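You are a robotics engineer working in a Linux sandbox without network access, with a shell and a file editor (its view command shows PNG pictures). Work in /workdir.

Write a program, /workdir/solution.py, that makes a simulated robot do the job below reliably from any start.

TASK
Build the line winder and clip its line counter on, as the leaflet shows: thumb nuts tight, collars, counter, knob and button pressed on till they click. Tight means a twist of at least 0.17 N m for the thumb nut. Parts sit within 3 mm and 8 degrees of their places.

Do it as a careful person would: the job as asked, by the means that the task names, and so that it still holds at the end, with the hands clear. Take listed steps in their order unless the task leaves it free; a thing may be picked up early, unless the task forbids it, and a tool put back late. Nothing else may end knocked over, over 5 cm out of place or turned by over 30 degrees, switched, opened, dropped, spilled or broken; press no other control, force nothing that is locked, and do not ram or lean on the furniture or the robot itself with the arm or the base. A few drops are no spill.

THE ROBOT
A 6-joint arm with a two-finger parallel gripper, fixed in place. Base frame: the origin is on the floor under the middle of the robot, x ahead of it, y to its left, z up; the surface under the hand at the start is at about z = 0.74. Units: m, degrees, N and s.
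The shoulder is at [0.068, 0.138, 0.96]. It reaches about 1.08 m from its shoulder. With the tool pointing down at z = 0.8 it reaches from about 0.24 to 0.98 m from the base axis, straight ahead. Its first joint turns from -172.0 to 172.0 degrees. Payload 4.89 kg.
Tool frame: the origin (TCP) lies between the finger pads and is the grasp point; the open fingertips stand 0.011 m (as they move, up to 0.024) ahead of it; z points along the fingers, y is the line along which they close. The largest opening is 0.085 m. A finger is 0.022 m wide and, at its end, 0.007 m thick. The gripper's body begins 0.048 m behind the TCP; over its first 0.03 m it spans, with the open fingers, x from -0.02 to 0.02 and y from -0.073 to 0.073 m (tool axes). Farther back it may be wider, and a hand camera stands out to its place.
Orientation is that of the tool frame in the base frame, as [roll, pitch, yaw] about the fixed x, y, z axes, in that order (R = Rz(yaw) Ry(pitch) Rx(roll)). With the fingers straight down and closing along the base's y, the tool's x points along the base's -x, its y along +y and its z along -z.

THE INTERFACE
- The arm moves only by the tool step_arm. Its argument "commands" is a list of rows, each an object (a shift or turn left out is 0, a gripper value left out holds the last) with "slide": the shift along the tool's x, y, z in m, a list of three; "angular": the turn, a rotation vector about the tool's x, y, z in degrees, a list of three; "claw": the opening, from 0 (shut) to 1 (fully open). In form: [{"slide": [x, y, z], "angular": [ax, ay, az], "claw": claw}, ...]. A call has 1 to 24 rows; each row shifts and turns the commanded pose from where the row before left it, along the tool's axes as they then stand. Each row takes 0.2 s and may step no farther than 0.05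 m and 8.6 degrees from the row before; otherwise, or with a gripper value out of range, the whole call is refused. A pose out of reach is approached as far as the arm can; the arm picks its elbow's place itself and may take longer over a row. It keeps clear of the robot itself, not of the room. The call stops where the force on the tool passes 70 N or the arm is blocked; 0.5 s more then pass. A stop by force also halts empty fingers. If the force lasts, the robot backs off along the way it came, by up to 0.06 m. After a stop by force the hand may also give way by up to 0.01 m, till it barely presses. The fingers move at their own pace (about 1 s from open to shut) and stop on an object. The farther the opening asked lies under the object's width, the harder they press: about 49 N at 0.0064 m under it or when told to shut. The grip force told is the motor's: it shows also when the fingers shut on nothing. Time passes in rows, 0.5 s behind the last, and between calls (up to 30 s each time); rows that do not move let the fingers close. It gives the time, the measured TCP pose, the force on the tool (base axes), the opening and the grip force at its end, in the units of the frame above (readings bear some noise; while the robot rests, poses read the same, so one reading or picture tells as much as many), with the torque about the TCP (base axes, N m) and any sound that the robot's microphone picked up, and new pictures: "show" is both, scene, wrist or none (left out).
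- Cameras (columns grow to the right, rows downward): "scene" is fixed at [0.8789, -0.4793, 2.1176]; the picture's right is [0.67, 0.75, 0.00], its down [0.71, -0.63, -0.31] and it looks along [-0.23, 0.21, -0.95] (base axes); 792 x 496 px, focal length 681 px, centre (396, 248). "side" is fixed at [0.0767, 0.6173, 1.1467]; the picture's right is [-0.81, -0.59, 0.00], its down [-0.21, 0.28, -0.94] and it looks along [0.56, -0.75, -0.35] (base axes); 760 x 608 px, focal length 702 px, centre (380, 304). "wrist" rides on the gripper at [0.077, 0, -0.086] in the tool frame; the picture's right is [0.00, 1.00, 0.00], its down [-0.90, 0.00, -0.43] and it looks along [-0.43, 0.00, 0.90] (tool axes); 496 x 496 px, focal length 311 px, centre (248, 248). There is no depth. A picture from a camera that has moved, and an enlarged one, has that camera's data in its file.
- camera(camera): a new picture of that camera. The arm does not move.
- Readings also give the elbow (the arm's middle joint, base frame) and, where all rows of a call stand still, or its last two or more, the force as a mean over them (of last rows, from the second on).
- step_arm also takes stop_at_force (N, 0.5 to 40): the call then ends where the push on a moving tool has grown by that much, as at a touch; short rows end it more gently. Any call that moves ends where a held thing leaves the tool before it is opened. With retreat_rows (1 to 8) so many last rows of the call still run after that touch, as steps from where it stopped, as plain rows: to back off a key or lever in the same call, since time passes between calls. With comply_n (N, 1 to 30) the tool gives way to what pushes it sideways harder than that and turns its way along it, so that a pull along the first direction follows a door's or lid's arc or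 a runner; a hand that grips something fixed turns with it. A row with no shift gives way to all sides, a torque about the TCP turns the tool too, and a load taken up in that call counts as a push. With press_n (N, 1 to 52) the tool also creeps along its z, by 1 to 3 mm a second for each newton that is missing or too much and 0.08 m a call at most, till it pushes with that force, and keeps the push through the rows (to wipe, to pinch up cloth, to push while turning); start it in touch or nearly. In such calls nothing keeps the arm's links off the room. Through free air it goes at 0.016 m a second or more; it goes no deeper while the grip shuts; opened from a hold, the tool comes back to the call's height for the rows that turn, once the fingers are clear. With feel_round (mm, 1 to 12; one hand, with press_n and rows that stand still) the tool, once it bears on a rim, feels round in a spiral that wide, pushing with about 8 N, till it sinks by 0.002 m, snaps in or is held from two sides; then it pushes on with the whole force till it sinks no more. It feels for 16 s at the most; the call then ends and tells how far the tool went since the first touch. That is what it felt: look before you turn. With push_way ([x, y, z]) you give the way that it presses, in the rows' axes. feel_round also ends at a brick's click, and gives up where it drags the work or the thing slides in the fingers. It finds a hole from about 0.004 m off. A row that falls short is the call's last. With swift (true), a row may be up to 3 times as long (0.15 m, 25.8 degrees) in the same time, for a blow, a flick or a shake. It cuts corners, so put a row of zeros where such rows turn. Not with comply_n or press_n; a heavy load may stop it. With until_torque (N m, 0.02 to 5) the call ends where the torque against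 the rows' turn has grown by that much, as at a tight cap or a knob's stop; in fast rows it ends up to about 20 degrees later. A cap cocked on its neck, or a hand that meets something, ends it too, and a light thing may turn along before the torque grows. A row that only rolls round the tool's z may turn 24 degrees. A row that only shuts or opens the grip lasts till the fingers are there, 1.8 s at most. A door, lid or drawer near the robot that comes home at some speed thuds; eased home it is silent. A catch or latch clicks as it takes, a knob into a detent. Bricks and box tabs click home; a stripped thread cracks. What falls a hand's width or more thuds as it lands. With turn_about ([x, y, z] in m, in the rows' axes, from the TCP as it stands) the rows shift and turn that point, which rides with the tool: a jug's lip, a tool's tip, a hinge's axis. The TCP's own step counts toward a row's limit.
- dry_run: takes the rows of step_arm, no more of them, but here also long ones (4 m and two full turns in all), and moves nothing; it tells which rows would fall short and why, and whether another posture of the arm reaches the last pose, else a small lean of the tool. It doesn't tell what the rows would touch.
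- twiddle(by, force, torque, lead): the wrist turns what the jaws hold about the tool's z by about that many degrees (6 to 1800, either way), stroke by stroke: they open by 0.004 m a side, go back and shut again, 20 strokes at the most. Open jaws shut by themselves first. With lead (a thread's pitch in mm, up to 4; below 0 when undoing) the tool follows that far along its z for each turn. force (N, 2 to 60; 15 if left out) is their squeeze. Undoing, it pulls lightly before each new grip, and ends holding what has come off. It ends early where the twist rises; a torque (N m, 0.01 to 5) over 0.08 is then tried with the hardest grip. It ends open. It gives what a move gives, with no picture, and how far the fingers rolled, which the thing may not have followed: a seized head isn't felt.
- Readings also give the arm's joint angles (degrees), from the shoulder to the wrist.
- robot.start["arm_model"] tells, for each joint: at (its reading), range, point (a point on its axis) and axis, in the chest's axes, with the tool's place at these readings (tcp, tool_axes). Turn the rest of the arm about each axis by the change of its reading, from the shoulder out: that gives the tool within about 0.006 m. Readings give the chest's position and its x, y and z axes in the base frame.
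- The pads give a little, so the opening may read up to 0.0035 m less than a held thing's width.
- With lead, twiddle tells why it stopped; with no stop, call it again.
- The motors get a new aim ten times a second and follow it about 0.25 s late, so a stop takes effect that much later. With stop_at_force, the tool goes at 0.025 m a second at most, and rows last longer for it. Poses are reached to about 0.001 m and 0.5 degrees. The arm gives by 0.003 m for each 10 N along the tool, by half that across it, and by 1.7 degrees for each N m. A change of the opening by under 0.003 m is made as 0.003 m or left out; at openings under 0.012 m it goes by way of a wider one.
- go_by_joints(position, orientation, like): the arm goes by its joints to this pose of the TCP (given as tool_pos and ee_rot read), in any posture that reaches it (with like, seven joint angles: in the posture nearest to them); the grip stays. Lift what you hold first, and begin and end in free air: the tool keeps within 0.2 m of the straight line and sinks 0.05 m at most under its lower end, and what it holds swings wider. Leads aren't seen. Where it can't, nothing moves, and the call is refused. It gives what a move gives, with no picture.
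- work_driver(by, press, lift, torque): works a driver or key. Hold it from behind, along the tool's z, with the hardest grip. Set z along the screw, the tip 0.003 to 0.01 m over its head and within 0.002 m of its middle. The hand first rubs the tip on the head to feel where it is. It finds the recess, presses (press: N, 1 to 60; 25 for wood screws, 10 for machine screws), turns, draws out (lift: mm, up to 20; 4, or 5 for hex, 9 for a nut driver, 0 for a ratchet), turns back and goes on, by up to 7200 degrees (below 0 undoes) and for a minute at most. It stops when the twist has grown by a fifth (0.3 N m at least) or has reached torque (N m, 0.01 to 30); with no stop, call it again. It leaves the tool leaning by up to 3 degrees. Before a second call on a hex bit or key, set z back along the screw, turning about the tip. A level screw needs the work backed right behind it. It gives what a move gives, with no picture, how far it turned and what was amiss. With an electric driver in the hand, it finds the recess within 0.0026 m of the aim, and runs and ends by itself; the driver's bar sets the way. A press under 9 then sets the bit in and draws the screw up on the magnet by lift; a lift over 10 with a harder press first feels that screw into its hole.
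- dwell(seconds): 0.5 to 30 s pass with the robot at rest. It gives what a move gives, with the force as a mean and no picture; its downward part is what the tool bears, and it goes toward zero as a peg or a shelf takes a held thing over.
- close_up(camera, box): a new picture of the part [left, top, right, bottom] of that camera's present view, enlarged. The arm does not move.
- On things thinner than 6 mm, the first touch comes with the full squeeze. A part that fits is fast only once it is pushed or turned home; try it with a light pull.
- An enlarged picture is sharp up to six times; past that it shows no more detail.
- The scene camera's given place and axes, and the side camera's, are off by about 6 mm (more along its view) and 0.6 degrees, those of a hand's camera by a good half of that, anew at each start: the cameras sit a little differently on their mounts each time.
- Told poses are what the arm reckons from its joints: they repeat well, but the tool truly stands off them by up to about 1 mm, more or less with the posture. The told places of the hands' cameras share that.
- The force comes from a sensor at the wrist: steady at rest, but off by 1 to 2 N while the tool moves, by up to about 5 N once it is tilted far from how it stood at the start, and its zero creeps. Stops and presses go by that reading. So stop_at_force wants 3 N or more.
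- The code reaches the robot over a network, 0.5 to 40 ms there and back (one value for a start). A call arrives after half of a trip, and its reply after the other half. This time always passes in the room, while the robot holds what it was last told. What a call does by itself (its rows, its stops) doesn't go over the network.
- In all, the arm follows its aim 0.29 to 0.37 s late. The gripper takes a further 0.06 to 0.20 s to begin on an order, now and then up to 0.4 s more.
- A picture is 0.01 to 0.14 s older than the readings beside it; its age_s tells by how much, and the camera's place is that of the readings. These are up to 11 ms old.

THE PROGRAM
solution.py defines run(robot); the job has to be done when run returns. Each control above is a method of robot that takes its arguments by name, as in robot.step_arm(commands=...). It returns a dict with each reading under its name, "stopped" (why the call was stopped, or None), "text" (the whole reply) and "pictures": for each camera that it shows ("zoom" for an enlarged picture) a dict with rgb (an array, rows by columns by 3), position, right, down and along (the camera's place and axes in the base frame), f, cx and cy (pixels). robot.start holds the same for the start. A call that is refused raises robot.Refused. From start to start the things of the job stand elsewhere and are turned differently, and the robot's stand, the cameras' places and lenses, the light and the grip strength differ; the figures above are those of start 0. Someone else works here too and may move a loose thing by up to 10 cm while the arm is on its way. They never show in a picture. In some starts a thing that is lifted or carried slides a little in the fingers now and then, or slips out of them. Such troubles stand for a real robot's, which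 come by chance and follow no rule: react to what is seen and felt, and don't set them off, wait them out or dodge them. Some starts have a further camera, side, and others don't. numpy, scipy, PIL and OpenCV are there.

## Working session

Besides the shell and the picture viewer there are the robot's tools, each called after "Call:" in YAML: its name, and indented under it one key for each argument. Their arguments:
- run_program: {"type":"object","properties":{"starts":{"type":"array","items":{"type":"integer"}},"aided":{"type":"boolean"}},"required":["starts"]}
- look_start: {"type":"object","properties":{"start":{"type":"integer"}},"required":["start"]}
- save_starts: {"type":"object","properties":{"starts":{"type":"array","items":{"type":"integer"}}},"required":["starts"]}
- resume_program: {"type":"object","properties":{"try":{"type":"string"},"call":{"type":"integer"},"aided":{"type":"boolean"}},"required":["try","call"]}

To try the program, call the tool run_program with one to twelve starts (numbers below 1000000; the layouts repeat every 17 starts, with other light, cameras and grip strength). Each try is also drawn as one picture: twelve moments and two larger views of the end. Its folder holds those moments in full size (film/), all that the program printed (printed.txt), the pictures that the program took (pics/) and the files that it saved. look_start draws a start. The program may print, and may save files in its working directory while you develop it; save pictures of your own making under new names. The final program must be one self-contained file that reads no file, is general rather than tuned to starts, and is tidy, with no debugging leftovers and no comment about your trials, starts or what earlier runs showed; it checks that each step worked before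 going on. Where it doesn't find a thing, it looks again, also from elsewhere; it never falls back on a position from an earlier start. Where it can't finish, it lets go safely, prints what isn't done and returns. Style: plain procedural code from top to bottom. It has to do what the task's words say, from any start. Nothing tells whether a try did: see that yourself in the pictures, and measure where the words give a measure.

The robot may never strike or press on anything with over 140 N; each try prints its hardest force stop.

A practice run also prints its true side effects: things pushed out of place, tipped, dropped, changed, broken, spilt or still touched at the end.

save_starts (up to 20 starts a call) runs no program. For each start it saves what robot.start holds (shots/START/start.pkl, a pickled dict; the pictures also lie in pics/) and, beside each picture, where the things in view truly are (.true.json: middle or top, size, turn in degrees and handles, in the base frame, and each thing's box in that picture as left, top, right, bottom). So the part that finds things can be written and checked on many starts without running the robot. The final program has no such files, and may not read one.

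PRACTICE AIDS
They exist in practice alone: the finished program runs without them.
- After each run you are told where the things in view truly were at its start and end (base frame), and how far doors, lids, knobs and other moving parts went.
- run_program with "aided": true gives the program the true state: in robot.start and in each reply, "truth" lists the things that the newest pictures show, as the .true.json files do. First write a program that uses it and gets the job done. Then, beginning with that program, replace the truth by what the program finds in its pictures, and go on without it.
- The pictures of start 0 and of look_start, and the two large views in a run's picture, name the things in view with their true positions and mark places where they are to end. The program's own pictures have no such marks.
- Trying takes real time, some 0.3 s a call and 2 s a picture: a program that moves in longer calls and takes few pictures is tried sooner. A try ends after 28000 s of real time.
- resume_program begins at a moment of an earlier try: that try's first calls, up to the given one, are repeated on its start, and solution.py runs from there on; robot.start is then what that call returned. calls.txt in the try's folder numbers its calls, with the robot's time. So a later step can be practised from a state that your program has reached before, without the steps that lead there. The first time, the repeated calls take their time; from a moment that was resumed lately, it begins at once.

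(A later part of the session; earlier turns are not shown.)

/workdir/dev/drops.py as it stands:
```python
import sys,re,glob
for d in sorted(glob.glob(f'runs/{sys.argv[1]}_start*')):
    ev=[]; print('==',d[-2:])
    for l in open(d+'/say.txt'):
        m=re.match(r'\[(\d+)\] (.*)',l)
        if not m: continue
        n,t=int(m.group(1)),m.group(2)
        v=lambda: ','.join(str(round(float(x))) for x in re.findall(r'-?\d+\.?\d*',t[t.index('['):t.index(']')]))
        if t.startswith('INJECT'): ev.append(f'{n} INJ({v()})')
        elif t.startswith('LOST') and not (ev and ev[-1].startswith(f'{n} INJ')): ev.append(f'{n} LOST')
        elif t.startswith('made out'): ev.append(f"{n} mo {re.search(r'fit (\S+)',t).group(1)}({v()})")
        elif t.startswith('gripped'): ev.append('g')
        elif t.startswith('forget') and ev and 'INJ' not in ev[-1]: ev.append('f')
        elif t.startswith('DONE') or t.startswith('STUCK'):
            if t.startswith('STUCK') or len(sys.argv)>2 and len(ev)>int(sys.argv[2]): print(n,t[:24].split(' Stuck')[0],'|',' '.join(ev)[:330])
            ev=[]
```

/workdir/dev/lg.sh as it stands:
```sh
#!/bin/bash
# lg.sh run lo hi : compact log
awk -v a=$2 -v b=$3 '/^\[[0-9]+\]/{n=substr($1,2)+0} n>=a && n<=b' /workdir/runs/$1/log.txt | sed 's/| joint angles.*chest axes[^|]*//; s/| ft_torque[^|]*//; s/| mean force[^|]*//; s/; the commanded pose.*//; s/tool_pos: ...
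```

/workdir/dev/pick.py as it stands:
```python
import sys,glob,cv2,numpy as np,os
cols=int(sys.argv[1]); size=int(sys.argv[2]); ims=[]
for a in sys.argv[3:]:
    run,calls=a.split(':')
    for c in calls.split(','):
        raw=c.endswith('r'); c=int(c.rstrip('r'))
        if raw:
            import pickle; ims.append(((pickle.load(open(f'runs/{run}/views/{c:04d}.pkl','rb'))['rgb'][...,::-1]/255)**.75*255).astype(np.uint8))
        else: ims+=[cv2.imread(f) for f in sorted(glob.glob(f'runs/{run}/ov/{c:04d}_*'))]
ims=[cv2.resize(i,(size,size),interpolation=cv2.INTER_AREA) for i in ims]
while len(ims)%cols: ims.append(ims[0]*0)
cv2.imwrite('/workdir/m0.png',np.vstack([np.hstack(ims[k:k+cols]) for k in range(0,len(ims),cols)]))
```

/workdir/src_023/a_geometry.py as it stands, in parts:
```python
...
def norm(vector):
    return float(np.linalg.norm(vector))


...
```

```bash
cd /workdir && python3 dev/drops.py 023 7 2>&1 | head -150; ls runs
```

```text
== 86
169 DONE axle upright 425.3  | 66 mo 0.26(33,326,70) 86 mo 0.82(55,349,-2) g 95 INJ(52,90,165) 104 mo 0.27(-101,41,77) 108 mo 0.23(138,-76,72) 114 mo 0.31(-139,258,72) 118 mo 0.21(-7,219,65) 125 mo 0.27(-10,93,107) 130 mo 0.13(-54,-55,64) 136 mo 0.42(-148,262,100) 140 mo 0.25(-101,200,79) 147 mo 0.97(47,225,18) g
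415 DONE thumb nut 2 971.4 c | g 272 INJ(86,12,119) 285 mo 0.38(8,69,23) 289 mo 0.28(85,-136,14) 300 mo 0.25(-90,135,15) 308 mo 0.79(91,-288,9) g f 326 mo 0.68(-262,-53,-1) 333 mo 0.77(-261,-52,-1) g
628 DONE felt washer 1292.0  | g 472 INJ(-77,-212,83) 484 mo 0.94(-61,-233,4) g 494 LOST f 508 mo 0.86(-6,-127,14) g 518 LOST f 525 mo 0.23(5,-121,23) 533 mo 0.91(25,-112,14) g f 553 mo 0.99(-260,-59,4) g
729 DONE brass spacer 1425.7 | g 672 INJ(13,-412,62) 679 mo 0.96(14,-414,14) g 687 LOST f 697 mo 1.02(1,-387,14) g
800 DONE axle collar 1517.7  | g 738 INJ(30,-377,63) 749 mo 0.78(24,-494,10) g 757 LOST f 764 mo 0.67(25,-507,6) 774 mo 0.75(25,-507,5) g
881 STUCK drive disc | g 810 INJ(-128,158,66) 817 mo 0.30(-136,217,34) 827 mo 0.33(-137,214,28) 831 mo 0.39(-26,268,21) 841 mo 0.39(-26,268,22) 845 mo 0.33(-39,231,24)
1004 DONE shaft collar 1815.1 | g 937 INJ(-80,185,104) 944 mo 0.68(-69,205,20) 954 mo 0.67(-119,215,10) 958 mo 0.45(-28,245,39) 964 mo 0.27(57,41,44) 968 mo 0.20(-85,131,16) 974 mo 0.25(-53,300,22) 978 mo 0.82(-69,205,19) g
1091 DONE counter rail 1954.6 | 1017 mo 0.91(-218,-391,-2) g 1026 INJ(27,-231,63) 1036 mo 0.80(20,-251,15) g f 1056 mo 0.90(-263,-372,-3) g 1065 LOST f 1072 mo 0.88(-258,-373,-2) g
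1496 DONE speed knob 2641.3 c | g 1417 INJ(-56,206,63) 1427 mo 0.91(-38,161,9) g f 1445 mo 0.91(-274,-209,9) g f 1462 mo 0.86(-270,-204,-1) g
== 87
191 STUCK axle upright | g 64 INJ(55,152,160) 87 mo 0.30(17,63,119) 91 mo 0.30(-103,117,95) 97 mo 0.36(-141,259,75) 101 mo 0.29(-146,280,81) 111 mo 0.21(-100,-135,77) 115 mo 0.32(115,158,83) 125 mo 0.31(-123,225,89) 129 mo 0.33(-139,273,69) 150 mo 0.27(104,197,1) 170 mo 0.33(73,180,73)
405 DONE shaft collar 811.7  | g 313 INJ(-107,143,105) 323 mo 0.72(-24,179,7) 331 mo 0.69(-24,179,7) 337 mo 0.63(-23,179,7) 341 mo 0.40(49,57,42) 347 mo 0.69(-120,215,12) 355 mo 0.46(-82,47,39) 359 mo 0.50(105,127,42) 366 mo 0.63(-55,301,10) 370 mo 0.45(-9,276,18) g
565 DONE thumb nut 3 1081.2  | g 470 INJ(-60,-35,77) 482 mo 0.78(-26,-30,24) g f 500 mo 0.41(-263,-250,10) 507 mo 0.80(-264,-239,0) g
811 DONE tool block 1483.2 c | g 742 INJ(0,10,88) 752 mo 1.05(19,-11,24) g f 772 mo 0.93(-209,-201,12) g f 789 mo 0.99(-203,-208,0) g
908 DONE line guide 1633.7 c | g 819 INJ(-120,82,130) 829 mo 0.94(-137,85,6) g f 847 mo 0.94(-219,-191,7) g 857 LOST f 870 mo 0.94(-186,35,4) g f 887 mo 0.85(-199,-211,-1) g
1051 STUCK speed knob | 922 mo 0.40(-102,136,19) 932 mo 0.42(-12,266,20) 939 mo 0.17(85,-8,21) 957 mo 0.55(-75,-163,24) 962 mo 0.36(-74,-22,42) 972 mo 0.40(-24,-239,15) 980 mo 0.42(-21,-575,9) 984 mo 0.45(115,-618,11) 992 mo 0.44(-62,-121,47) 1007 mo 0.65(221,483,11) 1012 mo 0.41(68,544,23) 1028 mo 0.40(-22,-572,13) 1037 mo 0.41(-26,-560,21) 1047 mo 0.
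1135 DONE jog button 2004.9 c | g 1060 INJ(-28,187,103) 1070 mo 0.99(-32,211,13) g f 1089 mo 0.97(-209,-201,9) g f 1107 mo 0.93(-205,-207,0) g
== 88
120 STUCK thumb nut 1 | g 110 INJ(-37,22,85) 120 mo 0.72(-28,61,25)
139 STUCK thumb nut 2 | g 129 INJ(77,2,99) 139 mo 0.77(73,56,15)
601 STUCK braid spool | g 230 INJ(41,-200,79) 240 mo 0.90(49,-250,45) g f 268 mo 0.86(20,-41,61) g f 312 mo 0.45(21,-66,60) 319 mo 0.87(21,-66,58) g f 364 mo 0.45(19,-68,60) 371 mo 0.83(19,-67,59) g f 416 mo 0.44(17,-67,61) 423 mo 0.87(18,-67,58) g f 466 mo 0.85(19,-67,58) 473 mo 0.82(19,-67,58) 479 mo 0.21(-61,79,77) 485 mo 0.80(19,-67,58) 491 mo 0.85
939 STUCK brass spacer | g 612 INJ(156,-345,65) 622 mo 0.92(99,-309,15) g f 680 mo 1.00(109,-72,9) g f 699 mo 0.96(-262,-355,10) g f 730 mo 1.01(-260,-360,10) g 752 LOST f 762 mo 0.99(-42,-224,9) g f 794 mo 1.01(-262,-361,10) g f 849 mo 0.41(53,-108,24) 856 mo 0.41(52,-108,30) 863 mo 0.52(-91,138,19) 867 mo 0.35(19,-139,20) 874 mo 0.42(52,-114,19) 878 m
1915 STUCK axle collar | 961 mo 0.54(-19,-565,17) 971 mo 0.60(7,-465,16) 975 mo 0.86(14,-463,19) g 983 INJ(32,-224,64) 997 mo 0.76(-42,-284,7) f 1010 mo 0.75(-42,-284,7) 1018 mo 0.77(-42,-284,7) 1026 mo 0.74(-42,-284,7) 1032 mo 0.51(-7,-464,19) 1036 mo 0.41(12,-410,12) 1042 mo 0.21(8,-129,23) 1048 mo 0.49(78,-412,19) 1052 mo 0.42(13,-411,12) 1058 mo 0.4
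2009 DONE drive disc 2881.7 c | g f 1943 mo 0.97(-116,215,28) g f 1967 mo 0.95(-117,215,28) g 1975 INJ(-146,105,68) 1985 mo 0.95(-134,150,22) g
2350 STUCK thumb nut 4 | g 2260 INJ(-72,-134,76) 2273 mo 0.26(-87,135,10) 2277 mo 0.43(-79,50,28) 2285 mo 0.46(50,-119,10) 2296 mo 0.47(59,-119,14) 2317 mo 0.38(72,545,20) 2326 mo 0.52(52,-122,16) 2341 mo 0.38(148,-642,11)
2684 DONE speed knob 4007.1 c | g 2571 INJ(29,121,122) 2582 mo 0.32(-10,-136,21) 2592 mo 0.44(-12,266,19) 2600 mo 0.36(-21,159,34) 2604 mo 0.43(35,-108,21) 2612 mo 0.58(-12,242,6) 2621 mo 0.95(37,100,82) g f 2639 mo 0.98(-192,-255,10) g f 2656 mo 0.87(-207,-251,-1) g
2746 STUCK jog button | g 2693 INJ(28,81,120) 2705 mo 0.28(-9,-132,18) 2709 mo 0.43(29,-139,27) 2716 mo 0.39(-14,240,13) 2723 mo 0.54(78,62,10) 2728 mo 0.28(-29,-108,20) 2735 mo 0.63(-15,262,31) 2739 mo 0.42(-17,267,33) 2746 mo 0.84(34,7,15)
== 89
221 DONE thumb nut 1 378.8 c | g 99 INJ(-171,21,55) 111 mo 0.75(-212,54,13) g f 130 mo 0.78(-272,236,10) g f 147 mo 0.70(-254,244,-1) 154 mo 0.72(-254,244,-2) g
462 STUCK brake hub | g 326 INJ(58,-408,122) 333 mo 0.33(87,-415,20) 345 mo 0.34(121,-603,18) 352 mo 0.57(48,-303,28) 358 mo 0.42(111,-325,36) f 397 mo 0.58(49,-303,28) 403 mo 0.40(111,-326,38) 440 mo 0.52(36,525,21) 446 mo 0.39(36,530,31)
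956 DONE thumb nut 3 1567.7  | g 827 INJ(-79,-197,59) 834 mo 0.08(-46,-232,0) 841 mo 0.71(-74,-256,12) 848 mo 0.77(-74,-255,12) g f 866 mo 0.76(-268,-303,11) g
1089 DONE thumb nut 4 1814.9  | g 970 INJ(-73,-133,77) 981 mo 0.32(63,53,27) 993 mo 0.42(-80,39,21) 997 mo 0.37(86,-135,19) 1004 mo 0.84(-80,-292,11) g f 1023 mo 0.69(-264,-207,-1) 1030 mo 0.67(-265,-207,-1) 1038 mo 0.72(-265,-207,-1) g
1208 DONE line counter 2037.8 | g f 1149 mo 0.73(-256,-218,-2) g 1156 INJ(-253,-215,72) 1163 mo 0.71(-255,-220,-2) 1170 mo 0.76(-255,-219,-3) 1177 mo 0.80(-255,-219,-2) g
1354 STUCK line guide | g 1262 INJ(-13,262,81) 1285 mo 0.40(-100,287,45) 1289 mo 0.40(-143,271,13) 1300 mo 0.64(-55,288,8) 1304 mo 0.35(6,272,18) 1314 mo 0.52(94,100,19) 1335 mo 0.56(45,10,10)
1459 DONE speed knob 2442.3 c | 1368 mo 0.91(107,142,-1) g 1376 INJ(51,261,55) 1387 mo 0.81(17,253,14) g f 1406 mo 0.91(-269,-197,10) g f 1425 mo 0.88(-266,-201,-2) g
1619 STUCK jog button | g 1468 INJ(-215,92,55) 1475 mo 0.97(-215,92,0) g
== 90
375 DONE thumb nut 2 746.8 c | 191 mo 0.70(-35,-179,0) 198 mo 0.70(-34,-179,-1) 204 mo 0.70(-34,-178,-1) 210 mo 0.18(-50,117,35) 225 mo 0.72(-34,-178,0) 229 mo 0.36(-84,108,51) 241 mo 0.54(14,-407,32) g 249 INJ(103,-10,71) 259 mo 0.77(143,-12,14) g f 279 mo 0.82(-262,-349,11) g f 297 mo 0.70(-266,-355,1) 304 mo 0.75(-266,-355,0) g
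842 STUCK thumb nut 3 | g 822 INJ(-72,-27,76) 842 mo 0.78(-11,-60,24)
1194 DONE speed knob 1978.0 c | g 1110 INJ(-29,216,66) 1125 mo 0.94(-46,261,22) g f 1144 mo 0.92(-214,-199,10) g f 1162 mo 0.89(-206,-205,0) g
1279 DONE jog button 2104.6 c | g 1205 INJ(-27,146,132) 1215 mo 0.97(3,164,12) g f 1234 mo 0.97(-187,-217,8) g f 1251 mo 0.94(-192,-219,0) g
== 91
141 DONE axle upright 321.3  | g 62 INJ(87,103,160) 75 mo 0.28(-99,46,79) 79 mo 0.30(-61,134,68) 86 mo 0.34(-100,118,76) 93 mo 0.98(87,211,19) f 107 mo 0.95(78,197,19) f 122 mo 0.91(71,182,19) g
388 DONE thumb nut 2 851.1 c | g 247 INJ(-88,-196,55) 254 mo 0.49(-103,-207,14) 261 mo 0.91(-91,-207,10) g f 281 mo 0.66(-253,243,0) 288 mo 0.72(-252,241,0) 295 mo 0.73(-253,242,0) g
475 DONE brake hub 998.2 cpu | g 398 INJ(13,-396,125) 414 mo 0.56(-11,-443,26) 418 mo 0.88(48,-439,13) g f 440 mo 0.98(-258,241,5) g 447 LOST f 454 mo 0.96(-258,242,5) g
551 DONE felt washer 1132.9  | g 487 INJ(8,-438,90) 501 mo 0.49(-27,-566,21) 507 mo 0.90(78,-434,13) g f 529 mo 1.00(-259,241,4) g
675 DONE brass spacer 1307.7 | g 601 LOST f 608 mo 0.78(11,-413,7) g f 621 mo 0.76(11,-413,6) 628 mo 0.99(16,-380,15) g 636 INJ(23,-180,81) 646 mo 0.90(4,-209,9) g
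1122 DONE thumb nut 4 1992.1  | g 1018 INJ(-74,-133,78) 1029 mo 0.77(38,-169,14) g f 1046 mo 0.78(-258,-111,14) g f 1063 mo 0.79(-268,-105,12) g
1222 STUCK line counter | g 1172 INJ(-82,-156,108) 1182 mo 0.95(22,-269,23) g 1191 LOST f 1201 mo 0.79(-260,-362,23) g
002_start0
003_start0
004_start0
005_start0
006_start0
007_start0
007_start5
008_start0
009_start0
010_start0
011_start0
012_start0
013_start0
014_start0
015_start0
016_start18
016_start19
016_start20
016_start21
016_start28
016_start32
017_start34
017_start35
017_start36
017_start37
017_start38
017_start39
017_start40
017_start41
018_start52
018_start54
018_start57
018_start61
018_start62
018_start67
019_start54
020_start68
020_start69
020_start70
020_start71
020_start72
020_start73
020_start74
020_start75
020_start76
020_start77
020_start78
020_start79
021_start80
021_start81
021_start82
021_start83
021_start84
021_start85
022_start82
023_start86
023_start87
023_start88
023_start89
023_start90
023_start91
```

```bash
cd /workdir && awk '{n=substr($1,2)+0} n>=1459' runs/023_start89/say.txt | cut -c1-200 | head -90
```

```text
[1459] seated speed knob fit 0.90 [ 0.11 -0.33  0.26] [-0.37  0.69  0.  ]
[1459] DONE speed knob 2442.3 cpu 385
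[1462] locate jog button fit 0.97 [-1.43 -0.3   0.03] [-0.03  0.03  0.02]
[1467] gripped jog button 16.7 16.3 [ 0.   0.4 -0.4] 46.2
[1468] INJECT jog button [-214.86   91.55   54.52] [ 22.75 178.55   0.02]
[1468] LOST jog button time: 2453.8 tool_pos: [0.387, 0.3325, 0.7938] ee_rot: [180.0, 0.0, -149.7] force: [-0.8, 1.2, -0.6] ft_torque: [-0.2, -0.1, -0.01] grip_width: 0.0308 grasp_force: 0.1 joint ang
[1470] forget jog button
[1475] as sighted jog button fit 0.91 [-214.63   91.69   -0.04] [ -0.01   0.81 -44.82]
[1475]    ways up [(179, 0.92), (77, 0.58)]
[1475] made out jog button fit 0.97 [-214.69   91.71   -0.07] [ -0.05   1.34 -44.82]
[1478] locate jog button fit 0.96 [-0.13 -0.62  0.04] [-0.02  0.    0.44]
[1483] gripped jog button 16.7 16.3 [ 0.4  0.  -0.3] 46.3
[1486] in hand jog button fit 0.94 [ 0.36 -0.21  0.04] [ 0.01  0.1  -0.  ]
[1487] host jog button fit 0.89 [-0.35  0.11 -0.41] [-0.01  0.01  0.2 ]
[1490] try 0 0 in -2.2 [-0.04  0.17 -7.9 ] [-0.11  0.   -0.  ] [ 0.1  0.7 -0.7]
[1493] try 1 0 in 2.7 [ 1.01 -0.24 -3.  ] [-0.11  0.   -0.  ] [0.  0.6 1.9]
[1494]    slid 2.9 [-1.   0.1  7.7]
[1499]    touch 3.43
[1500]    press 18 [-3.9 -2.3 18.4] [553.4 488.1 849.1] None True
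[1501] pushed jog button 2.23 True
[1506]    touch 2.23
[1507] pushed jog button 2.23 True
[1509] hangs jog button fit 0.92 [-0.34 -0.63 -0.46] [-1.02  0.99 -0.  ]
[1512]    touch 2.43
[1513] pushed jog button 2.43 True
[1516]    touch 2.23
[1517] pushed jog button 2.23 True
[1519] hangs jog button fit 0.93 [-0.37 -0.65 -0.34] [-1.05  0.89 -0.  ]
[1522]    touch 2.33
[1523] pushed jog button 2.33 True
[1526]    touch 2.53
[1527] pushed jog button 2.53 True
[1529] hangs jog button fit 0.92 [-0.45 -0.7  -0.66] [-1.07  0.87 -0.  ]
[1532]    touch 2.33
[1533] pushed jog button 2.33 True
[1536]    touch 2.43
[1537] pushed jog button 2.43 True
[1539] hangs jog button fit 0.92 [-0.46 -0.38 -0.42] [-1.05  0.9  -0.  ]
[1542]    touch 2.23
[1543] pushed jog button 2.23 True
[1546]    touch 2.33
[1547] pushed jog button 2.33 True
[1549] hangs jog button fit 0.91 [-0.34 -0.47 -0.53] [-1.09  0.89 -0.  ]
[1552]    touch 2.43
[1553] pushed jog button 2.43 True
[1556]    touch 2.33
[1557] pushed jog button 2.33 True
[1559] hangs jog button fit 0.92 [-0.35 -0.43 -0.52] [-1.2   0.84 -0.  ]
[1562]    touch 2.43
[1563] pushed jog button 2.43 True
[1566]    touch 2.33
[1567] pushed jog button 2.33 True
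[1569] hangs jog button fit 0.94 [-0.35 -0.45 -0.48] [-1.13  0.81 -0.  ]
[1572]    touch 2.33
[1573] pushed jog button 2.33 True
[1576]    touch 2.33
[1577] pushed jog button 2.33 True
[1579] hangs jog button fit 0.91 [-0.35 -0.46 -0.39] [-1.08  0.88 -0.  ]
[1582]    touch 2.43
[1583] pushed jog button 2.43 True
[1586]    touch 2.33
[1587] pushed jog button 2.33 True
[1589] hangs jog button fit 0.91 [-0.31 -0.48 -0.56] [-1.07  0.96 -0.  ]
[1592]    touch 2.43
[1593] pushed jog button 2.43 True
[1596]    touch 2.33
[1597] pushed jog button 2.33 True
[1599] hangs jog button fit 0.94 [-0.38 -0.55 -0.48] [-0.97  0.93 -0.  ]
[1602]    touch 2.33
[1603] pushed jog button 2.33 True
[1606]    touch 2.23
[1607] pushed jog button 2.23 True
[1609] hangs jog button fit 0.93 [-0.39 -0.54 -0.45] [-1.05  0.97 -0.  ]
[1612]    touch 2.33
[1613] pushed jog button 2.33 True
[1616]    touch 2.33
[1617] pushed jog button 2.33 True
[1619] hangs jog button fit 0.91 [-0.32 -0.44 -0.53] [-1.06  0.94 -0.  ]
[1619] STUCK jog button Stuck('the jog button would not go on') 
```

```bash
cd /workdir && dev/lg.sh 023_start91 1186 1223 330
```

```text
[1186] s{ 2}    time: 2093.6 | [0.8462, 0.3134, 0.8048] | [-179.1, 0.0, 84.4] | force: [0.1, -0.8, -0.8] | w: 0.0432 | gf: 0.1 
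[1187] s{ 6, 'stop_at_force': 7}    time: 2095.4 | [0.8454, 0.3137, 0.7792] | [-179.1, 0.0, 84.4] | force: [0.3, -0.1, -0.5] | w: 0.0432 | gf: 0.1 
[1188] s{ 1}    time: 2096.8 | [0.8453, 0.3138, 0.7794] | [-179.1, 0.0, 84.4] | force: [0.2, -0.2, 0.1] | w: 0.0372 | gf: 44.7 
## gripped line counter 37.2 35.6 [ 0.2 -0.2  0.1] 44.7
[1189] s{ 3}    time: 2098.1 | [0.8456, 0.3133, 0.8072] | [-179.1, 0.0, 84.4] | force: [-0.4, 0.1, -1.6] | w: 0.0372 | gf: 44.6 
[1190] s{ 24}    time: 2103.8 | [0.6998, 0.0928, 0.8082] | [-133.1, 8.6, 167.8] | force: [-0.5, -0.3, -1.1] | w: 0.0369 | gf: 44.5 
[1191] s{ 4}    time: 2105.3 | [0.6703, 0.0645, 0.8159] | [-126.0, -5.1, 177.2] | force: [-0.4, -0.9, -0.7] | w: 0.0 | gf: 28.8 | stopped in row 4: the held thing left the tool
## LOST line counter time: 2105.3 [0.6703, 0.0645, 0.8159] [-126.0, -5.1, 177.2] force: [-0.4, -0.9, -0.7] ft_torque: [-0.07, -0.02, -0.04] w: 0.0 gf: 28.8 joint angles: [11.0, 43.8, 0.
[1192] s{ 1}    time: 2106.7 | [0.6703, 0.0645, 0.8159] | [-126.0, -5.1, 177.2] | force: [-0.3, -0.8, -0.8] | w: 0.0439 | gf: 0.0 
[1193] s{ 3}    time: 2108.0 | [0.6741, 0.096, 0.8398] | [-126.0, -5.1, 177.2] | force: [-0.4, -1.0, -1.1] | w: 0.0439 | gf: 0.0 
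## forget line counter
[1194] s{ 1}    time: 2109.4 | [0.6741, 0.0959, 0.8397] | [-126.0, -5.1, 177.2] | force: [-0.3, -1.0, -1.2] | w: 0.0848 | gf: 0.1 
[1195] s{ 9}    time: 2111.9 | [0.7327, 0.0451, 0.9699] | [179.9, -10.3, 172.3] | force: [-0.2, -0.4, -0.9] | w: 0.0848 | gf: 0.1 
[1196] camera {'camera': 'wrist'}
[1197] close_up {'camera': 'wrist', 'box': [153, 127, 259, 233]}
## identify line counter fit 0.64 [-261.59 -361.45   21.45] [-38.21 -82.88 -34.21]
[1198] s{ 4}    time: 2118.1 | [0.6495, -0.0349, 0.9269] | [-180.0, 9.6, 169.0] | force: [0.0, -0.2, -1.0] | w: 0.0848 | gf: 0.0 
[1199] close_up {'camera': 'wrist', 'box': [234, 107, 408, 281]}
[1200] s{ 4}    time: 2119.7 | [0.671, 0.0735, 0.9266] | [-179.8, 9.5, 169.0] | force: [-0.2, -0.4, -1.1] | w: 0.0848 | gf: 0.0 
[1201] close_up {'camera': 'wrist', 'box': [79, 107, 253, 281]}
## as sighted line counter fit 0.73 [-260.4  -361.59   22.52] [-36.87 -84.12 -36.36]
## made out line counter fit 0.79 [-260.4  -361.59   22.52] [-36.87 -84.12 -36.36]
[1202] s{ 1}    time: 2130.1 | [0.671, 0.0732, 0.9267] | [-179.9, 9.4, 169.0] | force: [0.1, -0.6, -1.3] | w: 0.0424 | gf: 0.1 
[1203] s{ 7}    time: 2132.2 | [0.6338, 0.018, 0.8061] | [-179.1, 44.8, 178.8] | force: [-0.1, 0.1, -1.0] | w: 0.0424 | gf: 0.1 
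[1204] close_up {'camera': 'wrist', 'box': [163, 169, 331, 337]}
## locate line counter fit 0.80 [-1.23 -0.77 -0.28] [-0.   -0.12 -0.8 ]
[1205] s{ 1}    time: 2133.2 | [0.6473, 0.0172, 0.7908] | [-179.4, 44.9, 177.7] | force: [-0.7, 0.3, -1.1] | w: 0.0424 | gf: 0.1 
[1206] s{ 5, 'stop_at_force': 7}    time: 2134.9 | [0.6649, 0.0165, 0.7732] | [-179.4, 44.9, 177.7] | force: [-0.1, 0.9, -1.0] | w: 0.0424 | gf: 0.0 
[1207] s{ 1}    time: 2136.1 | [0.6649, 0.0165, 0.7734] | [-179.4, 44.9, 177.7] | force: [-0.3, 0.8, -0.8] | w: 0.0369 | gf: 45.3 
## gripped line counter 36.9 35.6 [-0.3  0.8 -0.8] 45.3
[1208] s{ 3}    time: 2137.4 | [0.6652, 0.0163, 0.8013] | [-179.4, 44.9, 177.7] | force: [0.1, 0.3, -1.6] | w: 0.0369 | gf: 44.9 
[1209] s{ 24}    time: 2143.4 | [0.6378, 0.3087, 0.8443] | [-177.6, -40.5, -139.3] | force: [0.6, -1.2, -0.9] | w: 0.0369 | gf: 44.9 
[1210] s{ 2}    time: 2144.5 | [0.6295, 0.3326, 0.8445] | [-180.0, -45.1, -135.1] | force: [0.3, -0.9, -1.0] | w: 0.0369 | gf: 44.7 
[1211] close_up {'camera': 'wrist', 'box': [145, 210, 349, 414]}
## in hand line counter fit 0.90 [-0.18  0.15  0.47] [-0.15 -0.16  0.63]
[1212] close_up {'camera': 'wrist', 'box': [180, 321, 316, 457]}
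## host line counter fit 0.90 [-0.39 -0.07  0.36] [ 0.    0.   -0.06]
[1213] s{ 2}    time: 2145.8 | [0.6501, 0.3529, 0.8443] | [179.9, -45.0, -134.6] | force: [-0.1, -1.0, -0.6] | w: 0.0369 | gf: 44.7 
[1214] s{ 3, 'stop_at_force': 6}    time: 2147.1 | [0.6501, 0.353, 0.8339] | [179.9, -45.0, -134.6] | force: [0.6, -1.4, -1.2] | w: 0.0369 | gf: 44.8 
[1215] s{ 1}    time: 2147.9 | [0.6511, 0.3538, 0.8345] | [-179.5, -45.1, -134.6] | force: [0.4, -1.1, -0.7] | w: 0.0369 | gf: 44.8 
[1216] s{ 1}    time: 2148.8 | [0.6495, 0.3542, 0.8344] | [-179.6, -45.1, -134.6] | force: [0.3, -1.3, -0.6] | w: 0.0369 | gf: 44.7 
[1217] s{ 3, 'stop_at_force': 8}    time: 2150.0 | [0.6496, 0.3534, 0.8254] | [-179.6, -45.1, -134.6] | force: [0.3, -0.9, -1.0] | w: 0.0369 | gf: 44.8 
## try 0 0 in 4.03 [ 4.28  0.06 -3.6 ] [ 0.2  -0.08 -0.03] [ 0.3 -0.9 -1. ]
[1218] s{ 2, 'stop_at_force': 8}    time: 2151.1 | [0.65, 0.3536, 0.8217] | [-179.4, -45.2, -134.7] | force: [0.3, -0.5, 5.3] | w: 0.0369 | gf: 45.1 
##    slid 1.87 [ 0.3 -0.5  5.3]
[1219] s{ 1}    time: 2152.5 | [0.65, 0.3536, 0.8219] | [-179.5, -45.1, -134.7] | force: [0.5, -0.5, -0.5] | w: 0.0445 | gf: 0.0 
[1220] s{ 3}    time: 2153.8 | [0.6694, 0.3743, 0.8472] | [-179.5, -45.0, -134.7] | force: [0.1, -1.2, -0.8] | w: 0.0445 | gf: 0.0 
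[1221] s{ 1}    time: 2155.7 | [0.6696, 0.3744, 0.8479] | [-179.5, -45.0, -134.7] | force: [1.5, 0.8, 2.2] | w: 0.0 | gf: 34.6 
[1222] s{ 14}    time: 2158.0 | [0.6575, 0.3609, 0.8579] | [165.0, -12.0, -82.6] | force: [0.0, -0.3, -1.2] | w: 0.0 | gf: 36.1 | stopped in row 9: the held thing left the tool
## STUCK line counter Stuck('the arm was stopped on its way: stopped in row 9: the held thing left the tool
[1223] s{ 5}    time: 2159.7 | [0.5806, 0.3138, 0.9891] | [165.4, -12.4, -83.6] | force: [0.2, -0.4, -0.6] | w: 0.0 | gf: 36.5 
```

```bash
cd /workdir && for n in "jog button" "speed knob" "line counter" "axle collar" "shaft collar"; do echo "== $n"; grep -h "pushed $n" runs/02[0-3]_*/say.txt | awk '{printf "%s/%s ", $(NF-1), substr($NF,1,1)}'; echo; done; for r in runs/020_start7[0-4] runs/023_start9[0]; do grep -h -A8 "try.*" $r/say.txt | tail -12; done
```

```text
== jog button
1.34/T 1.75/T 1.75/T 1.47/T 1.77/T 1.97/T 1.25/T 1.66/T 1.86/T 1.28/T 1.81/T 1.81/T 1.53/T 1.63/T 1.59/T 1.79/T 1.22/T 1.25/T 1.25/T 1.54/T 1.54/T 1.3/T 2.23/T 2.23/T 2.43/T 2.23/T 2.33/T 2.53/T 2.33/T 2.43/T 2.23/T 2.33/T 2.43/T 2.33/T 2.43/T 2.33/T 2.33/T 2.33/T 2.43/T 2.33/T 2.43/T 2.33/T 2.33/T 2.23/T 2.33/T 2.33/T 1.3/T 2.05/T 2.15/T 
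== speed knob
0.86/T 0.87/T 1.11/T 1.2/T 0.68/T 0.84/T 1.13/T 1.02/T 0.88/T 1.12/T 0.78/T 0.62/T 0.72/T 1.08/T 0.59/T 1.15/T 1.56/T 1.76/T 0.75/T 1.27/T 
== line counter
-0.38/T -0.4/T -0.18/T -0.57/T 0.01/T -0.95/T -0.27/T -0.0/T -0.39/T -0.47/T -0.4/T -0.72/T -0.15/T -0.55/T -0.89/T 0.11/T -0.59/T 
== axle collar
2.03/T 2.17/T 2.16/T 2.09/T 
== shaft collar
-0.52/T -0.77/T -0.27/T -1.16/T -0.5/T -0.57/T -0.04/T 0.22/T -0.42/T -0.89/T -1.02/T -0.19/T -0.62/T -0.62/T -0.65/T -1.0/T 0.5/T -0.22/T -1.1/T -0.76/T 
[667]    touch 2.31
[668]    press 18 [-5.2 -2.2 18.4] [489.8 411.4 854.5] None False
--
[687] try 0 0 in -1.36 [-0.58 -0.37 -7.05] [-0.1  -0.03  0.1 ] [-0.8 -0.3 -0.1]
[692] try 1 0 in 3.34 [ 0.82 -0.28 -2.37] [-0.1  -0.03  0.1 ] [-0.3  0.9  0.1]
[693]    slid 2.26 [-1.3 -0.3  6.6]
[698]    touch 3.07
[699]    press 18 [-4.  -0.8 18. ] [518.2 382.4 850.7] None False
[700]    press 35 [-9.3 -4.5 37. ] [517.7 382.5 849.4] None True
[701] pushed jog button 1.47 True
[703] seated jog button fit 0.97 [-0.48 -0.07  1.4 ] [-0.22  0.56  0.  ]
[703] DONE jog button 1200.9 cpu 74
[46]       try counter rail 0 0.85 0.78
[46] identify counter rail fit 0.79 [-187.46 -201.14    0.31] [-0.01 -0.1  35.3 ]
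[53]       try axle rack 0 0.88 0.83
[53]       try axle rack 0 0.27 0.2
[53] identify axle rack fit 0.83 [  55.37 -388.23    0.42] [-0.05  0.05  0.11]
[53] leaflet [164.77  86.08   0.58] [-0.63 28.47  2.2 ]
[53] missing [] cpu 16
[56] locate axle upright fit 0.76 [-3.46 -0.9  -0.1 ] [-0.08  0.05  0.19]
[59] gripped axle upright 32.0 31.7 [0.  0.4 0.8] 52.7
[62] in hand axle upright fit 0.35 [0.67 0.42 0.05] [-0.04  0.2   0.  ]
[62] slid axle upright fit 0.79 [-0.03  0.26  6.78] [0.14 1.74 0.13]
[63] host axle upright fit 0.84 [ 0.32  0.21 -0.1 ] [-0.09  0.03 -0.04]
[727] locate jog button fit 0.95 [-1.85 -0.33  0.05] [-0.02  0.03  0.02]
--
[739] try 0 0 in -1.35 [ 0.16 -0.15 -7.06] [-0.02  0.03  0.  ] [-0.9 -0.1  1.1]
[742] try 1 0 in 3.25 [ 1.1  -0.09 -2.47] [-0.02  0.03  0.  ] [-0.7 -0.3  2.5]
[743]    slid 2.35 [-1.2 -0.9  6.9]
[748]    touch 3.27
[749]    press 18 [-1.8 -1.4 17.1] [553.7 488.1 850.3] None False
[750]    press 35 [-8.  -5.1 34.5] [553.4 488.  849.1] None True
[751] pushed jog button 1.77 True
[756]    touch 1.97
[757] pushed jog button 1.97 True
[759] seated jog button fit 0.92 [-0.57  0.08  1.34] [-0.31  0.56 -0.  ]
[712] DONE speed knob 1218.7 cpu 87
[716] locate jog button fit 0.95 [-0.55 -1.38  0.05] [-0.03  0.01  0.01]
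--
[727] try 0 0 in -1.14 [-0.53 -0.02 -6.83] [ 0.16 -0.05 -0.1 ] [-0.4 -0.6 -0.4]
[730] try 1 0 in 3.56 [ 0.6   0.5  -2.15] [ 0.16 -0.05 -0.1 ] [-0.4 -0.3  0.2]
[731]    slid 2.04 [-1.2 -0.7  5.9]
[736]    touch 2.75
[737]    press 18 [-3.5 -2.9 17.8] [517.9 453.5 850.2] None False
[738]    press 35 [-7.1 -5.4 33.7] [517.8 453.2 849. ] None True
[739] pushed jog button 1.25 True
[741] seated jog button fit 0.96 [-0.57 -0.46  1.41] [-0.43  0.45 -0.  ]
[741] DONE jog button 1254.6 cpu 88
[48]       try counter rail 0 0.96 0.88
[48] identify counter rail fit 0.88 [-257.52 -239.07    0.08] [   0.02    0.02 -165.58]
[53]       try axle rack 0 0.77 0.73
[53]       try axle rack 0 0.27 0.2
[53] identify axle rack fit 0.73 [  55.7  -389.83   -0.01] [-0.07 -0.01 -0.1 ]
[53] leaflet [168.24 -28.41   0.48] [-0.65 28.71  2.53]
[53] missing [] cpu 15
[56] locate axle upright fit 0.83 [ 0.08  1.23 -0.05] [-0.09 -0.1  -0.17]
[59] gripped axle upright 32.1 31.7 [-1.2 -0.5 -0.6] 48.7
[61] LOST axle upright time: 98.6 tool_pos: [0.6589, 0.4608, 0.8427] ee_rot: [-179.9, -15.3, 134.9] force: [-0.9, 0.5, -0.4] ft_torque: [-0.08, -0.13, 0.02] grip_width: 0.0 grasp_force: 18.1 joint angles: [22.8, 45.5, 0.0, 
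[63] forget axle upright
[91] STUCK the axle upright was not found
[1192] pushed speed knob 0.75 True
[1194] seated speed knob fit 0.91 [-0.41 -0.2   0.1 ] [0.11 0.9  0.  ]
[1194] DONE speed knob 1978.0 cpu 404
--
[1266] try 0 0 in -0.87 [ 0.45  0.29 -6.56] [ 0.19 -0.04  0.1 ] [-1.9 -0.4  0.4]
[1269] try 1 0 in 3.43 [ 0.98  0.12 -2.26] [ 0.09 -0.04  0.1 ] [-1.  -0.8  1.6]
[1270]    slid 2.07 [-1.6 -1.4  6.7]
[1275]    touch 2.6
[1276]    press 18 [-4.7 -3.7 17.4] [516.7 452.8 849. ] None True
[1277] pushed jog button 1.3 True
[1279] seated jog button fit 0.96 [-0.75 -0.28  1.23] [-0.13  0.6  -0.  ]
[1279] DONE jog button 2104.6 cpu 417
```

```bash
cd /workdir && dev/lg.sh 023_start89 1484 1509 260; python3 dev/pick.py 3 420 023_start89:1486,1487,1509,1619
```

```text
[1484] s{ 3}    time: 2470.5 | [0.3873, 0.3323, 0.7937] | [-179.9, -1.5, -149.4] | force: [0.4, 0.4, -1.0] | w: 0.0167 | gf: 46.1 
[1485] s{ 21}    time: 2476.6 | [0.5669, 0.4957, 0.8586] | [-179.9, -0.1, -149.9] | force: [0.4, 0.6, -0.1] | w: 0.0167 | gf: 46.1 
[1486] close_up {'camera': 'wrist', 'box': [193, 248, 301, 356]}
## in hand jog button fit 0.94 [ 0.36 -0.21  0.04] [ 0.01  0.1  -0.  ]
[1487] close_up {'camera': 'wrist', 'box': [183, 185, 307, 309]}
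## host jog button fit 0.89 [-0.35  0.11 -0.41] [-0.01  0.01  0.2 ]
[1488] s{ 1}    time: 2477.6 | [0.554, 0.4887, 0.8583] | [-179.9, 0.0, -149.9] | force: [0.3, 0.1, -0.1] | w: 0.0167 | gf: 45.7 
[1489] s{ 3, 'stop_at_force': 6}    time: 2478.9 | [0.554, 0.4889, 0.8465] | [-179.9, -0.1, -149.9] | force: [0.0, 0.7, -0.3] | w: 0.0167 | gf: 45.8 
[1490] s{ 3, 'stop_at_force': 8}    time: 2480.1 | [0.5541, 0.4887, 0.8441] | [-179.9, -0.1, -149.9] | force: [0.1, 0.7, -0.7] | w: 0.0167 | gf: 45.7 | stopped in row 3: the force on the tool changed by as much as was asked
## try 0 0 in -2.2 [-0.04  0.17 -7.9 ] [-0.11  0.   -0.  ] [ 0.1  0.7 -0.7]
[1491] s{ 1}    time: 2480.9 | [0.5541, 0.4885, 0.8472] | [-179.9, -0.1, -149.9] | force: [0.4, 0.6, -0.8] | w: 0.0167 | gf: 46.1 
[1492] s{ 1}    time: 2481.8 | [0.5533, 0.4875, 0.8469] | [-179.9, -0.1, -149.9] | force: [0.3, 1.1, -1.0] | w: 0.0167 | gf: 45.8 
[1493] s{ 3, 'stop_at_force': 8}    time: 2483.0 | [0.5534, 0.4878, 0.8392] | [-179.9, -0.1, -149.9] | force: [0.0, 0.6, 1.9] | w: 0.0167 | gf: 46.1 
## try 1 0 in 2.7 [ 1.01 -0.24 -3.  ] [-0.11  0.   -0.  ] [0.  0.6 1.9]
[1494] s{ 1, 'stop_at_force': 8}    time: 2483.8 | [0.5536, 0.4879, 0.8391] | [-179.9, 0.0, -149.9] | force: [-1.0, 0.1, 7.7] | w: 0.0167 | gf: 45.6 
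##    slid 2.9 [-1.   0.1  7.7]
[1495] s{ 1}    time: 2485.9 | [0.5537, 0.4879, 0.8393] | [-179.9, -0.1, -149.9] | force: [-0.2, 0.4, -0.6] | w: 0.0236 | gf: 0.0 
[1496] s{ 2}    time: 2487.0 | [0.5534, 0.4878, 0.8753] | [-179.9, -0.1, -149.9] | force: [-0.2, 0.2, -1.1] | w: 0.0236 | gf: 0.0 
[1497] s{ 1}    time: 2488.3 | [0.5533, 0.4878, 0.8754] | [-179.9, -0.1, -149.9] | force: [-0.1, 0.2, -0.9] | w: 0.0 | gf: 36.9 
[1498] s{ 3}    time: 2489.6 | [0.5535, 0.4878, 0.8608] | [180.0, -0.2, -135.1] | force: [0.7, 0.5, -0.7] | w: 0.0 | gf: 37.1 
[1499] s{ 4, 'stop_at_force': 6}    time: 2491.1 | [0.5534, 0.4875, 0.8503] | [-180.0, -0.1, -135.2] | force: [-0.3, 0.5, 0.5] | w: 0.0 | gf: 36.0 | stopped in row 4: the force on the tool changed by as much as was asked
##    touch 3.43
[1500] s{ 8, 'press_n': 18, 'push_way': [-0.00027089495922686573, 0.0002840808113952227, 0.9999999229570038]}    time: 2493.3 | [0.5534, 0.4881, 0.8491] | [-179.9, 0.0, -135.1] | force: [-3.9, -2.3, 18.4] | w: 0.0 | gf: 35.8 | heard: snap
##    press 18 [-3.9 -2.3 18.4] [553.4 488.1 849.1] None True
[1501] s{ 1}    time: 2494.1 | [0.5533, 0.4879, 0.8784] | [-180.0, -0.1, -135.2] | force: [-0.3, 0.1, -0.8] | w: 0.0 | gf: 36.5 
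## pushed jog button 2.23 True
[1502] s{ 1}    time: 2495.0 | [0.5534, 0.4879, 0.8783] | [-180.0, -0.2, -135.2] | force: [-0.4, 0.1, -0.9] | w: 0.0 | gf: 37.1 
[1503] s{ 1}    time: 2495.8 | [0.5536, 0.4879, 0.8526] | [-180.0, -0.2, -135.2] | force: [-0.3, 0.7, -0.9] | w: 0.0 | gf: 36.8 
[1504] s{ 1}    time: 2496.6 | [0.5534, 0.4879, 0.8601] | [-180.0, -0.1, -135.2] | force: [0.2, 0.4, -0.5] | w: 0.0 | gf: 36.8 
[1505] s{ 1}    time: 2497.4 | [0.5535, 0.4879, 0.8612] | [-180.0, -0.2, -134.7] | force: [-0.2, 0.1, -1.3] | w: 0.0 | gf: 37.7 
[1506] s{ 4, 'stop_at_force': 6}    time: 2499.0 | [0.5535, 0.4879, 0.8491] | [-180.0, -0.1, -134.7] | force: [0.1, 0.3, 0.2] | w: 0.0 | gf: 35.7 | stopped in row 4: the force on the tool changed by as much as was asked
##    touch 2.23
[1507] s{ 1}    time: 2499.8 | [0.5537, 0.4879, 0.887] | [-179.9, -0.1, -134.7] | force: [-0.7, 0.2, -0.4] | w: 0.0 | gf: 36.7 
## pushed jog button 2.23 True
[1508] s{ 1}    time: 2501.8 | [0.5538, 0.4879, 0.8871] | [-179.9, -0.1, -134.7] | force: [-0.7, 0.4, -0.5] | w: 0.0851 | gf: 0.0 
[1509] close_up {'camera': 'wrist', 'box': [177, 183, 323, 329]}
## hangs jog button fit 0.92 [-0.34 -0.63 -0.46] [-1.02  0.99 -0.  ]
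```

```bash
cd /workdir && for r in runs/02[0-3]_*; do grep -h -B7 "seated axle collar" $r/say.txt | grep -E "slid|press|pushed|seated" | cut -c1-110 | tr '\n' '|'; echo; done | grep . | head -24; grep -h "seated" runs/02[0-3]_*/say.txt | python3 -c "
import sys,re,collections,numpy as np
d=collections.defaultdict(list)
for l in sys.stdin:
    m=re.match(r'\[\d+\] seated (.*) fit (\S+) \[(.*?)\] \[(.*?)\]',l)
    v=np.array(m[3].split(),float);w=np.array(m[4].split(),float)
    d[m[1]].append([float(m[2]),np.hypot(*v[:2]),v[2],np.linalg.norm(v),np.linalg.norm(w)])
np.set_printoptions(precision=2,suppress=True)
for k,v in d.items():
    v=np.array(v);print(k,len(v),'fit min',v[:,0].min(),'med',np.median(v,0),'max',v.max(0))
"
```

```text
[352]    slid 0.92 [ 2.  -6.3 -0.2]|[356] seated axle collar fit 0.86 [-0.82 -1.58 -0.61] [ 0.06 -0.   -0.29]|
[340]    slid 0.73 [ 6.5 -2.3 -1.7]|[344] seated axle collar fit 0.88 [ 0.54 -1.32 -0.15] [ 0.07  0.07 -0.39]|
[342]    slid 0.37 [ 2.3 -4.   0.4]|[346] seated axle collar fit 0.82 [0.33 0.15 1.33] [0.09 0.09 0.12]|
[323]    slid 0.29 [ 5.4 -3.2  0.9]|[327] seated axle collar fit 0.90 [ 0.42 -0.36  0.66] [0.06 0.06 0.08]|
[364]    slid 0.52 [ 2.1 -5.7 -0.2]|[368] seated axle collar fit 0.90 [ 0.22 -1.17 -0.46] [ 0.03  0.03 -0.31]|
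[357]    slid 0.46 [ 2.4 -4.2  0.4]|[361] seated axle collar fit 0.79 [ 0.23 -0.75  0.11] [ 0.01  0.01 -0.44]|
[325]    slid 0.69 [ 2.8 -4.1  0.6]|[329] seated axle collar fit 0.89 [-0.04  0.12  0.73] [0.07 0.07 0.16]|
[323]    slid 0.13 [ 2.4 -3.1 -0.1]|[327] seated axle collar fit 0.89 [ 0.59 -1.17 -0.61] [-0.02 -0.02 -0.6 ]|
[359]    slid 0.44 [ 1.9 -4.4  1.8]|[363] seated axle collar fit 0.88 [ 0.32 -1.07 -0.39] [ 0.07  0.07 -0.48]|
[543]    slid 0.97 [ 4.3 -5.  -0.7]|[547] seated axle collar fit 0.87 [-0.57  0.76  2.55] [ 0.1   0.1  -0.48]|
[717]    slid 1.0 [ 4.  -5.4 -0.5]|[721] seated axle collar fit 0.84 [ 0.54 -1.58 -0.73] [ 0.    0.   -0.24]|
[837]    slid 2.29 [-0.3 -0.8  0.1]|[843]    slide stop 2.17 [ 2.  -1.4 -0.4]|[845]    slid 2.03 [ 0.4 -0.9 -0.8]|[847] pushed axle collar 2.03 True|[851]    slide stop 2.17 [ 0.8 -1.  -0.8]|[853]    slid 2.17 [ 0.4 -0.7 -0.9]|[855] pushed axle collar 2.17 True|[857] seated axle collar fit 0.75 [ 0.52 -1.52 -0.1 ] [0.12 0.12 0.35]|
[517]    slide stop 1.08 [ 0.3 -1.4 -0.3]|[519]    slid 1.08 [-3.  -5.7 -1.5]|[523] seated axle collar fit 0.67 [ 0.54 -2.23  0.05] [ 0.02 -0.   -0.98]|
[675]    slid 1.24 [ 0.9 -6.9  0.4]|[679] seated axle collar fit 0.79 [ 0.25 -0.53  0.86] [0.14 0.   0.3 ]|
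[796]    slid 0.44 [ 4.9 -2.2  3.3]|[800] seated axle collar fit 0.90 [ 0.69 -0.77  0.96] [-0.1  -0.1  -0.09]|
[619]    slid 0.92 [ 3.7 -5.8 -4.3]|[623] seated axle collar fit 0.66 [ 1.88 -1.95  0.23] [-0.12 -0.12 -0.21]|
[596]    slid 0.31 [ 1.4 -3.2 -0.4]|[600] seated axle collar fit 0.81 [ 0.39 -0.59  0.91] [ 0.05  0.05 -0.01]|
[716]    slid 1.91 [ 0.7  0.  -0.9]|[722]    slide stop 2.16 [ 1.  -1.  -0.6]|[724]    slid 2.16 [ 0.9 -0.8 -0.3]|[726] pushed axle collar 2.16 True|[730]    slide stop 2.09 [ 0.8 -0.7 -0.3]|[732]    slid 2.09 [ 0.5 -0.6 -0.4]|[734] pushed axle collar 2.09 True|[736] seated axle collar fit 0.87 [ 0.66 -0.73  0.91] [ 0.01  0.01 -0.28]|
axle upright 20 fit min 0.68 med [ 0.78  0.5  -0.26  0.58  0.26] max [0.83 1.09 0.34 1.27 0.58]
thumb nut 1 17 fit min 0.6 med [0.69 0.55 0.75 1.01 0.25] max [0.74 1.03 1.23 1.36 0.48]
thumb nut 2 18 fit min 0.69 med [0.71 0.54 0.92 1.13 0.34] max [0.75 1.9  1.4  2.09 0.53]
brake hub 17 fit min 0.92 med [0.95 0.77 0.06 0.99 1.63] max [0.97 1.28 0.5  1.41 1.76]
felt washer 19 fit min 0.81 med [0.95 0.89 1.33 1.76 0.21] max [0.98 4.77 1.72 4.77 1.25]
braid spool 19 fit min 0.22 med [ 0.92  1.1  -0.7   1.26  0.61] max [0.96 1.87 1.24 2.12 2.11]
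brass spacer 17 fit min 0.0 med [0.95 0.23 0.   0.24 0.06] max [0.98 1.32 0.19 1.34 0.67]
axle collar 18 fit min 0.66 med [0.86 1.08 0.17 1.39 0.3 ] max [0.9  2.71 2.55 2.72 0.98]
drive disc 20 fit min 0.84 med [ 0.91  0.29 -0.43  0.71  1.17] max [0.99 0.77 0.22 1.35 1.5 ]
take-up spool 21 fit min 0.17 med [ 0.89  0.73 -0.87  1.2   0.72] max [0.94 1.37 0.16 1.55 0.93]
shaft collar 20 fit min 0.72 med [0.8  0.64 0.34 0.69 0.53] max [0.84 1.41 1.59 1.89 1.2 ]
counter rail 18 fit min 0.85 med [0.95 0.48 0.64 0.83 0.44] max [0.97 1.12 1.2  1.51 0.66]
thumb nut 3 16 fit min 0.59 med [0.73 0.9  0.27 0.98 0.24] max [0.77 1.31 0.76 1.33 0.33]
thumb nut 4 17 fit min 0.68 med [0.73 0.77 0.59 1.05 0.3 ] max [0.77 1.62 1.39 1.83 0.45]
counter shoe 18 fit min 0.93 med [0.95 0.31 0.26 0.41 0.4 ] max [0.97 0.67 0.9  1.01 0.79]
line counter 17 fit min 0.79 med [0.82 0.48 0.09 0.54 0.38] max [0.84 1.27 0.46 1.31 0.75]
tool block 20 fit min 0.99 med [1.   0.37 0.53 0.73 0.21] max [1.   0.8  1.07 1.21 0.48]
line guide 17 fit min 0.59 med [ 0.93  0.44 -0.62  0.91  0.45] max [0.97 1.54 0.67 2.12 0.93]
speed knob 19 fit min 0.83 med [ 0.9   0.35 -0.06  0.53  0.74] max [0.93 0.61 0.54 1.3  0.92]
jog button 17 fit min 0.91 med [0.95 0.58 1.42 1.55 0.63] max [0.97 0.96 1.65 1.73 0.7 ]grep: runs/022_start82/say.txt: No such file or directory
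```

```bash
cd /workdir && grep -E "identify|missing|leaflet" runs/023_start87/say.txt | head -24 | cut -c1-160; ls runs/023_start87 | head -40; python3 dev/pick.py 3 496 023_start87:$(ls runs/023_start87/views | sed 's/.pkl//' | awk '$1+0>25 && $1+0<58' | sed 's/^0*//' | head -0 | tr '\n' ',')1 2>/dev/null; cat dev/pick.py
```

```text
[4] leaflet  fit 0.79 [126.01 -84.26  -0.01] [-0.37 28.69  1.53]
[29] identify shaft rack fit 0.72 [-91.49 266.81   0.14] [ 0.02 -0.05 -0.07]
[30] identify axle upright fit 0.82 [177.63 306.08   0.12] [ 0.07 -0.05 -9.98]
[31] identify counter shoe fit 0.51 [-141.35 -126.3     0.06] [-0.02  0.02 70.49]
[32] identify tool block fit 0.64 [-150.9    93.82    0.09] [  -0.06   -0.   -169.46]
[33] identify thumb nut 1 fit 0.63 [-233.53  169.97    0.08] [  0.    -0.   -44.98]
[34] identify jog button fit 0.75 [-292.66  175.      0.08] [ -0.     0.   -44.98]
[35] identify speed knob fit 0.36 [ 31.82 174.81   0.09] [  0.01   0.   -44.98]
[40] identify line counter fit 0.62 [  31.6  -202.5    14.15] [-78.73  31.62 -35.74]
[41] identify thumb nut 2 fit 0.64 [ -27.72 -244.38    0.07] [  0.01   0.01 -44.98]
[42] identify thumb nut 3 fit 0.65 [ -35.52 -194.67    0.07] [  0.01  -0.01 -44.98]
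[43] identify thumb nut 4 fit 0.52 [-132.54 -222.71    0.06] [  0.01  -0.   -44.98]
[48] identify counter rail fit 0.08 [ -65.63 -608.78    0.08] [ 0.   -0.01 88.05]
[49] identify counter rail fit 0.84 [-260.65 -301.9    -0.02] [  0.02   0.02 -87.51]
[53] identify axle rack fit 0.84 [  54.6  -388.74    0.11] [-0.    0.03  0.03]
[53] missing [] cpu 22
[70] identify axle upright fit 0.81 [102.38 186.54   0.1 ] [ 0.1  -0.08 -3.39]
[77] identify axle upright fit 0.69 [102.38 186.44   0.08] [ 0.01 -0.02 -3.35]
[132] identify axle upright fit 0.75 [102.8  186.66   0.16] [ 0.01 -0.02 -3.4 ]
[139] identify axle upright fit 0.52 [103.18 186.22   0.05] [ 0.04 -0.16 -3.6 ]
[146] identify axle upright fit 0.15 [105.13 196.67   0.15] [ 0.   -0.   -7.46]
[164] identify axle upright fit 0.25 [124.54 211.63  55.08] [ -16.59 -131.78   31.19]
[214] identify drive disc fit 0.74 [-120.58  105.46   22.83] [  0.05  -0.04 -90.07]
[319] identify shaft collar fit 0.36 [-23.22 179.15   7.03] [ 85.94 -33.86 -36.35]
calls.txt
ck_0026_cal.pkl
ck_0053_axle_upright.pkl
ck_0192_drive_disc.pkl
ck_0245_take-up_spool.pkl
ck_0305_shaft_collar.pkl
ck_0405_counter_rail.pkl
ck_0462_thumb_nut_3.pkl
ck_0565_thumb_nut_4.pkl
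ck_0633_counter_shoe.pkl
ck_0684_line_counter.pkl
ck_0733_tool_block.pkl
ck_0811_line_guide.pkl
ck_0908_speed_knob.pkl
ck_1052_jog_button.pkl
ck_1135_end.pkl
film
film.png
log.txt
ov
pics
printed.txt
say.txt
solution.py
views
import sys,glob,cv2,numpy as np,os
cols=int(sys.argv[1]); size=int(sys.argv[2]); ims=[]
for a in sys.argv[3:]:
    run,calls=a.split(':')
    for c in calls.split(','):
        raw=c.endswith('r'); c=int(c.rstrip('r'))
        if raw:
            import pickle; ims.append(((pickle.load(open(f'runs/{run}/views/{c:04d}.pkl','rb'))['rgb'][...,::-1]/255)**.75*255).astype(np.uint8))
        else: ims+=[cv2.imread(f) for f in sorted(glob.glob(f'runs/{run}/ov/{c:04d}_*'))]
ims=[cv2.resize(i,(size,size),interpolation=cv2.INTER_AREA) for i in ims]
while len(ims)%cols: ims.append(ims[0]*0)
cv2.imwrite('/workdir/m0.png',np.vstack([np.hstack(ims[k:k+cols]) for k in range(0,len(ims),cols)]))
```

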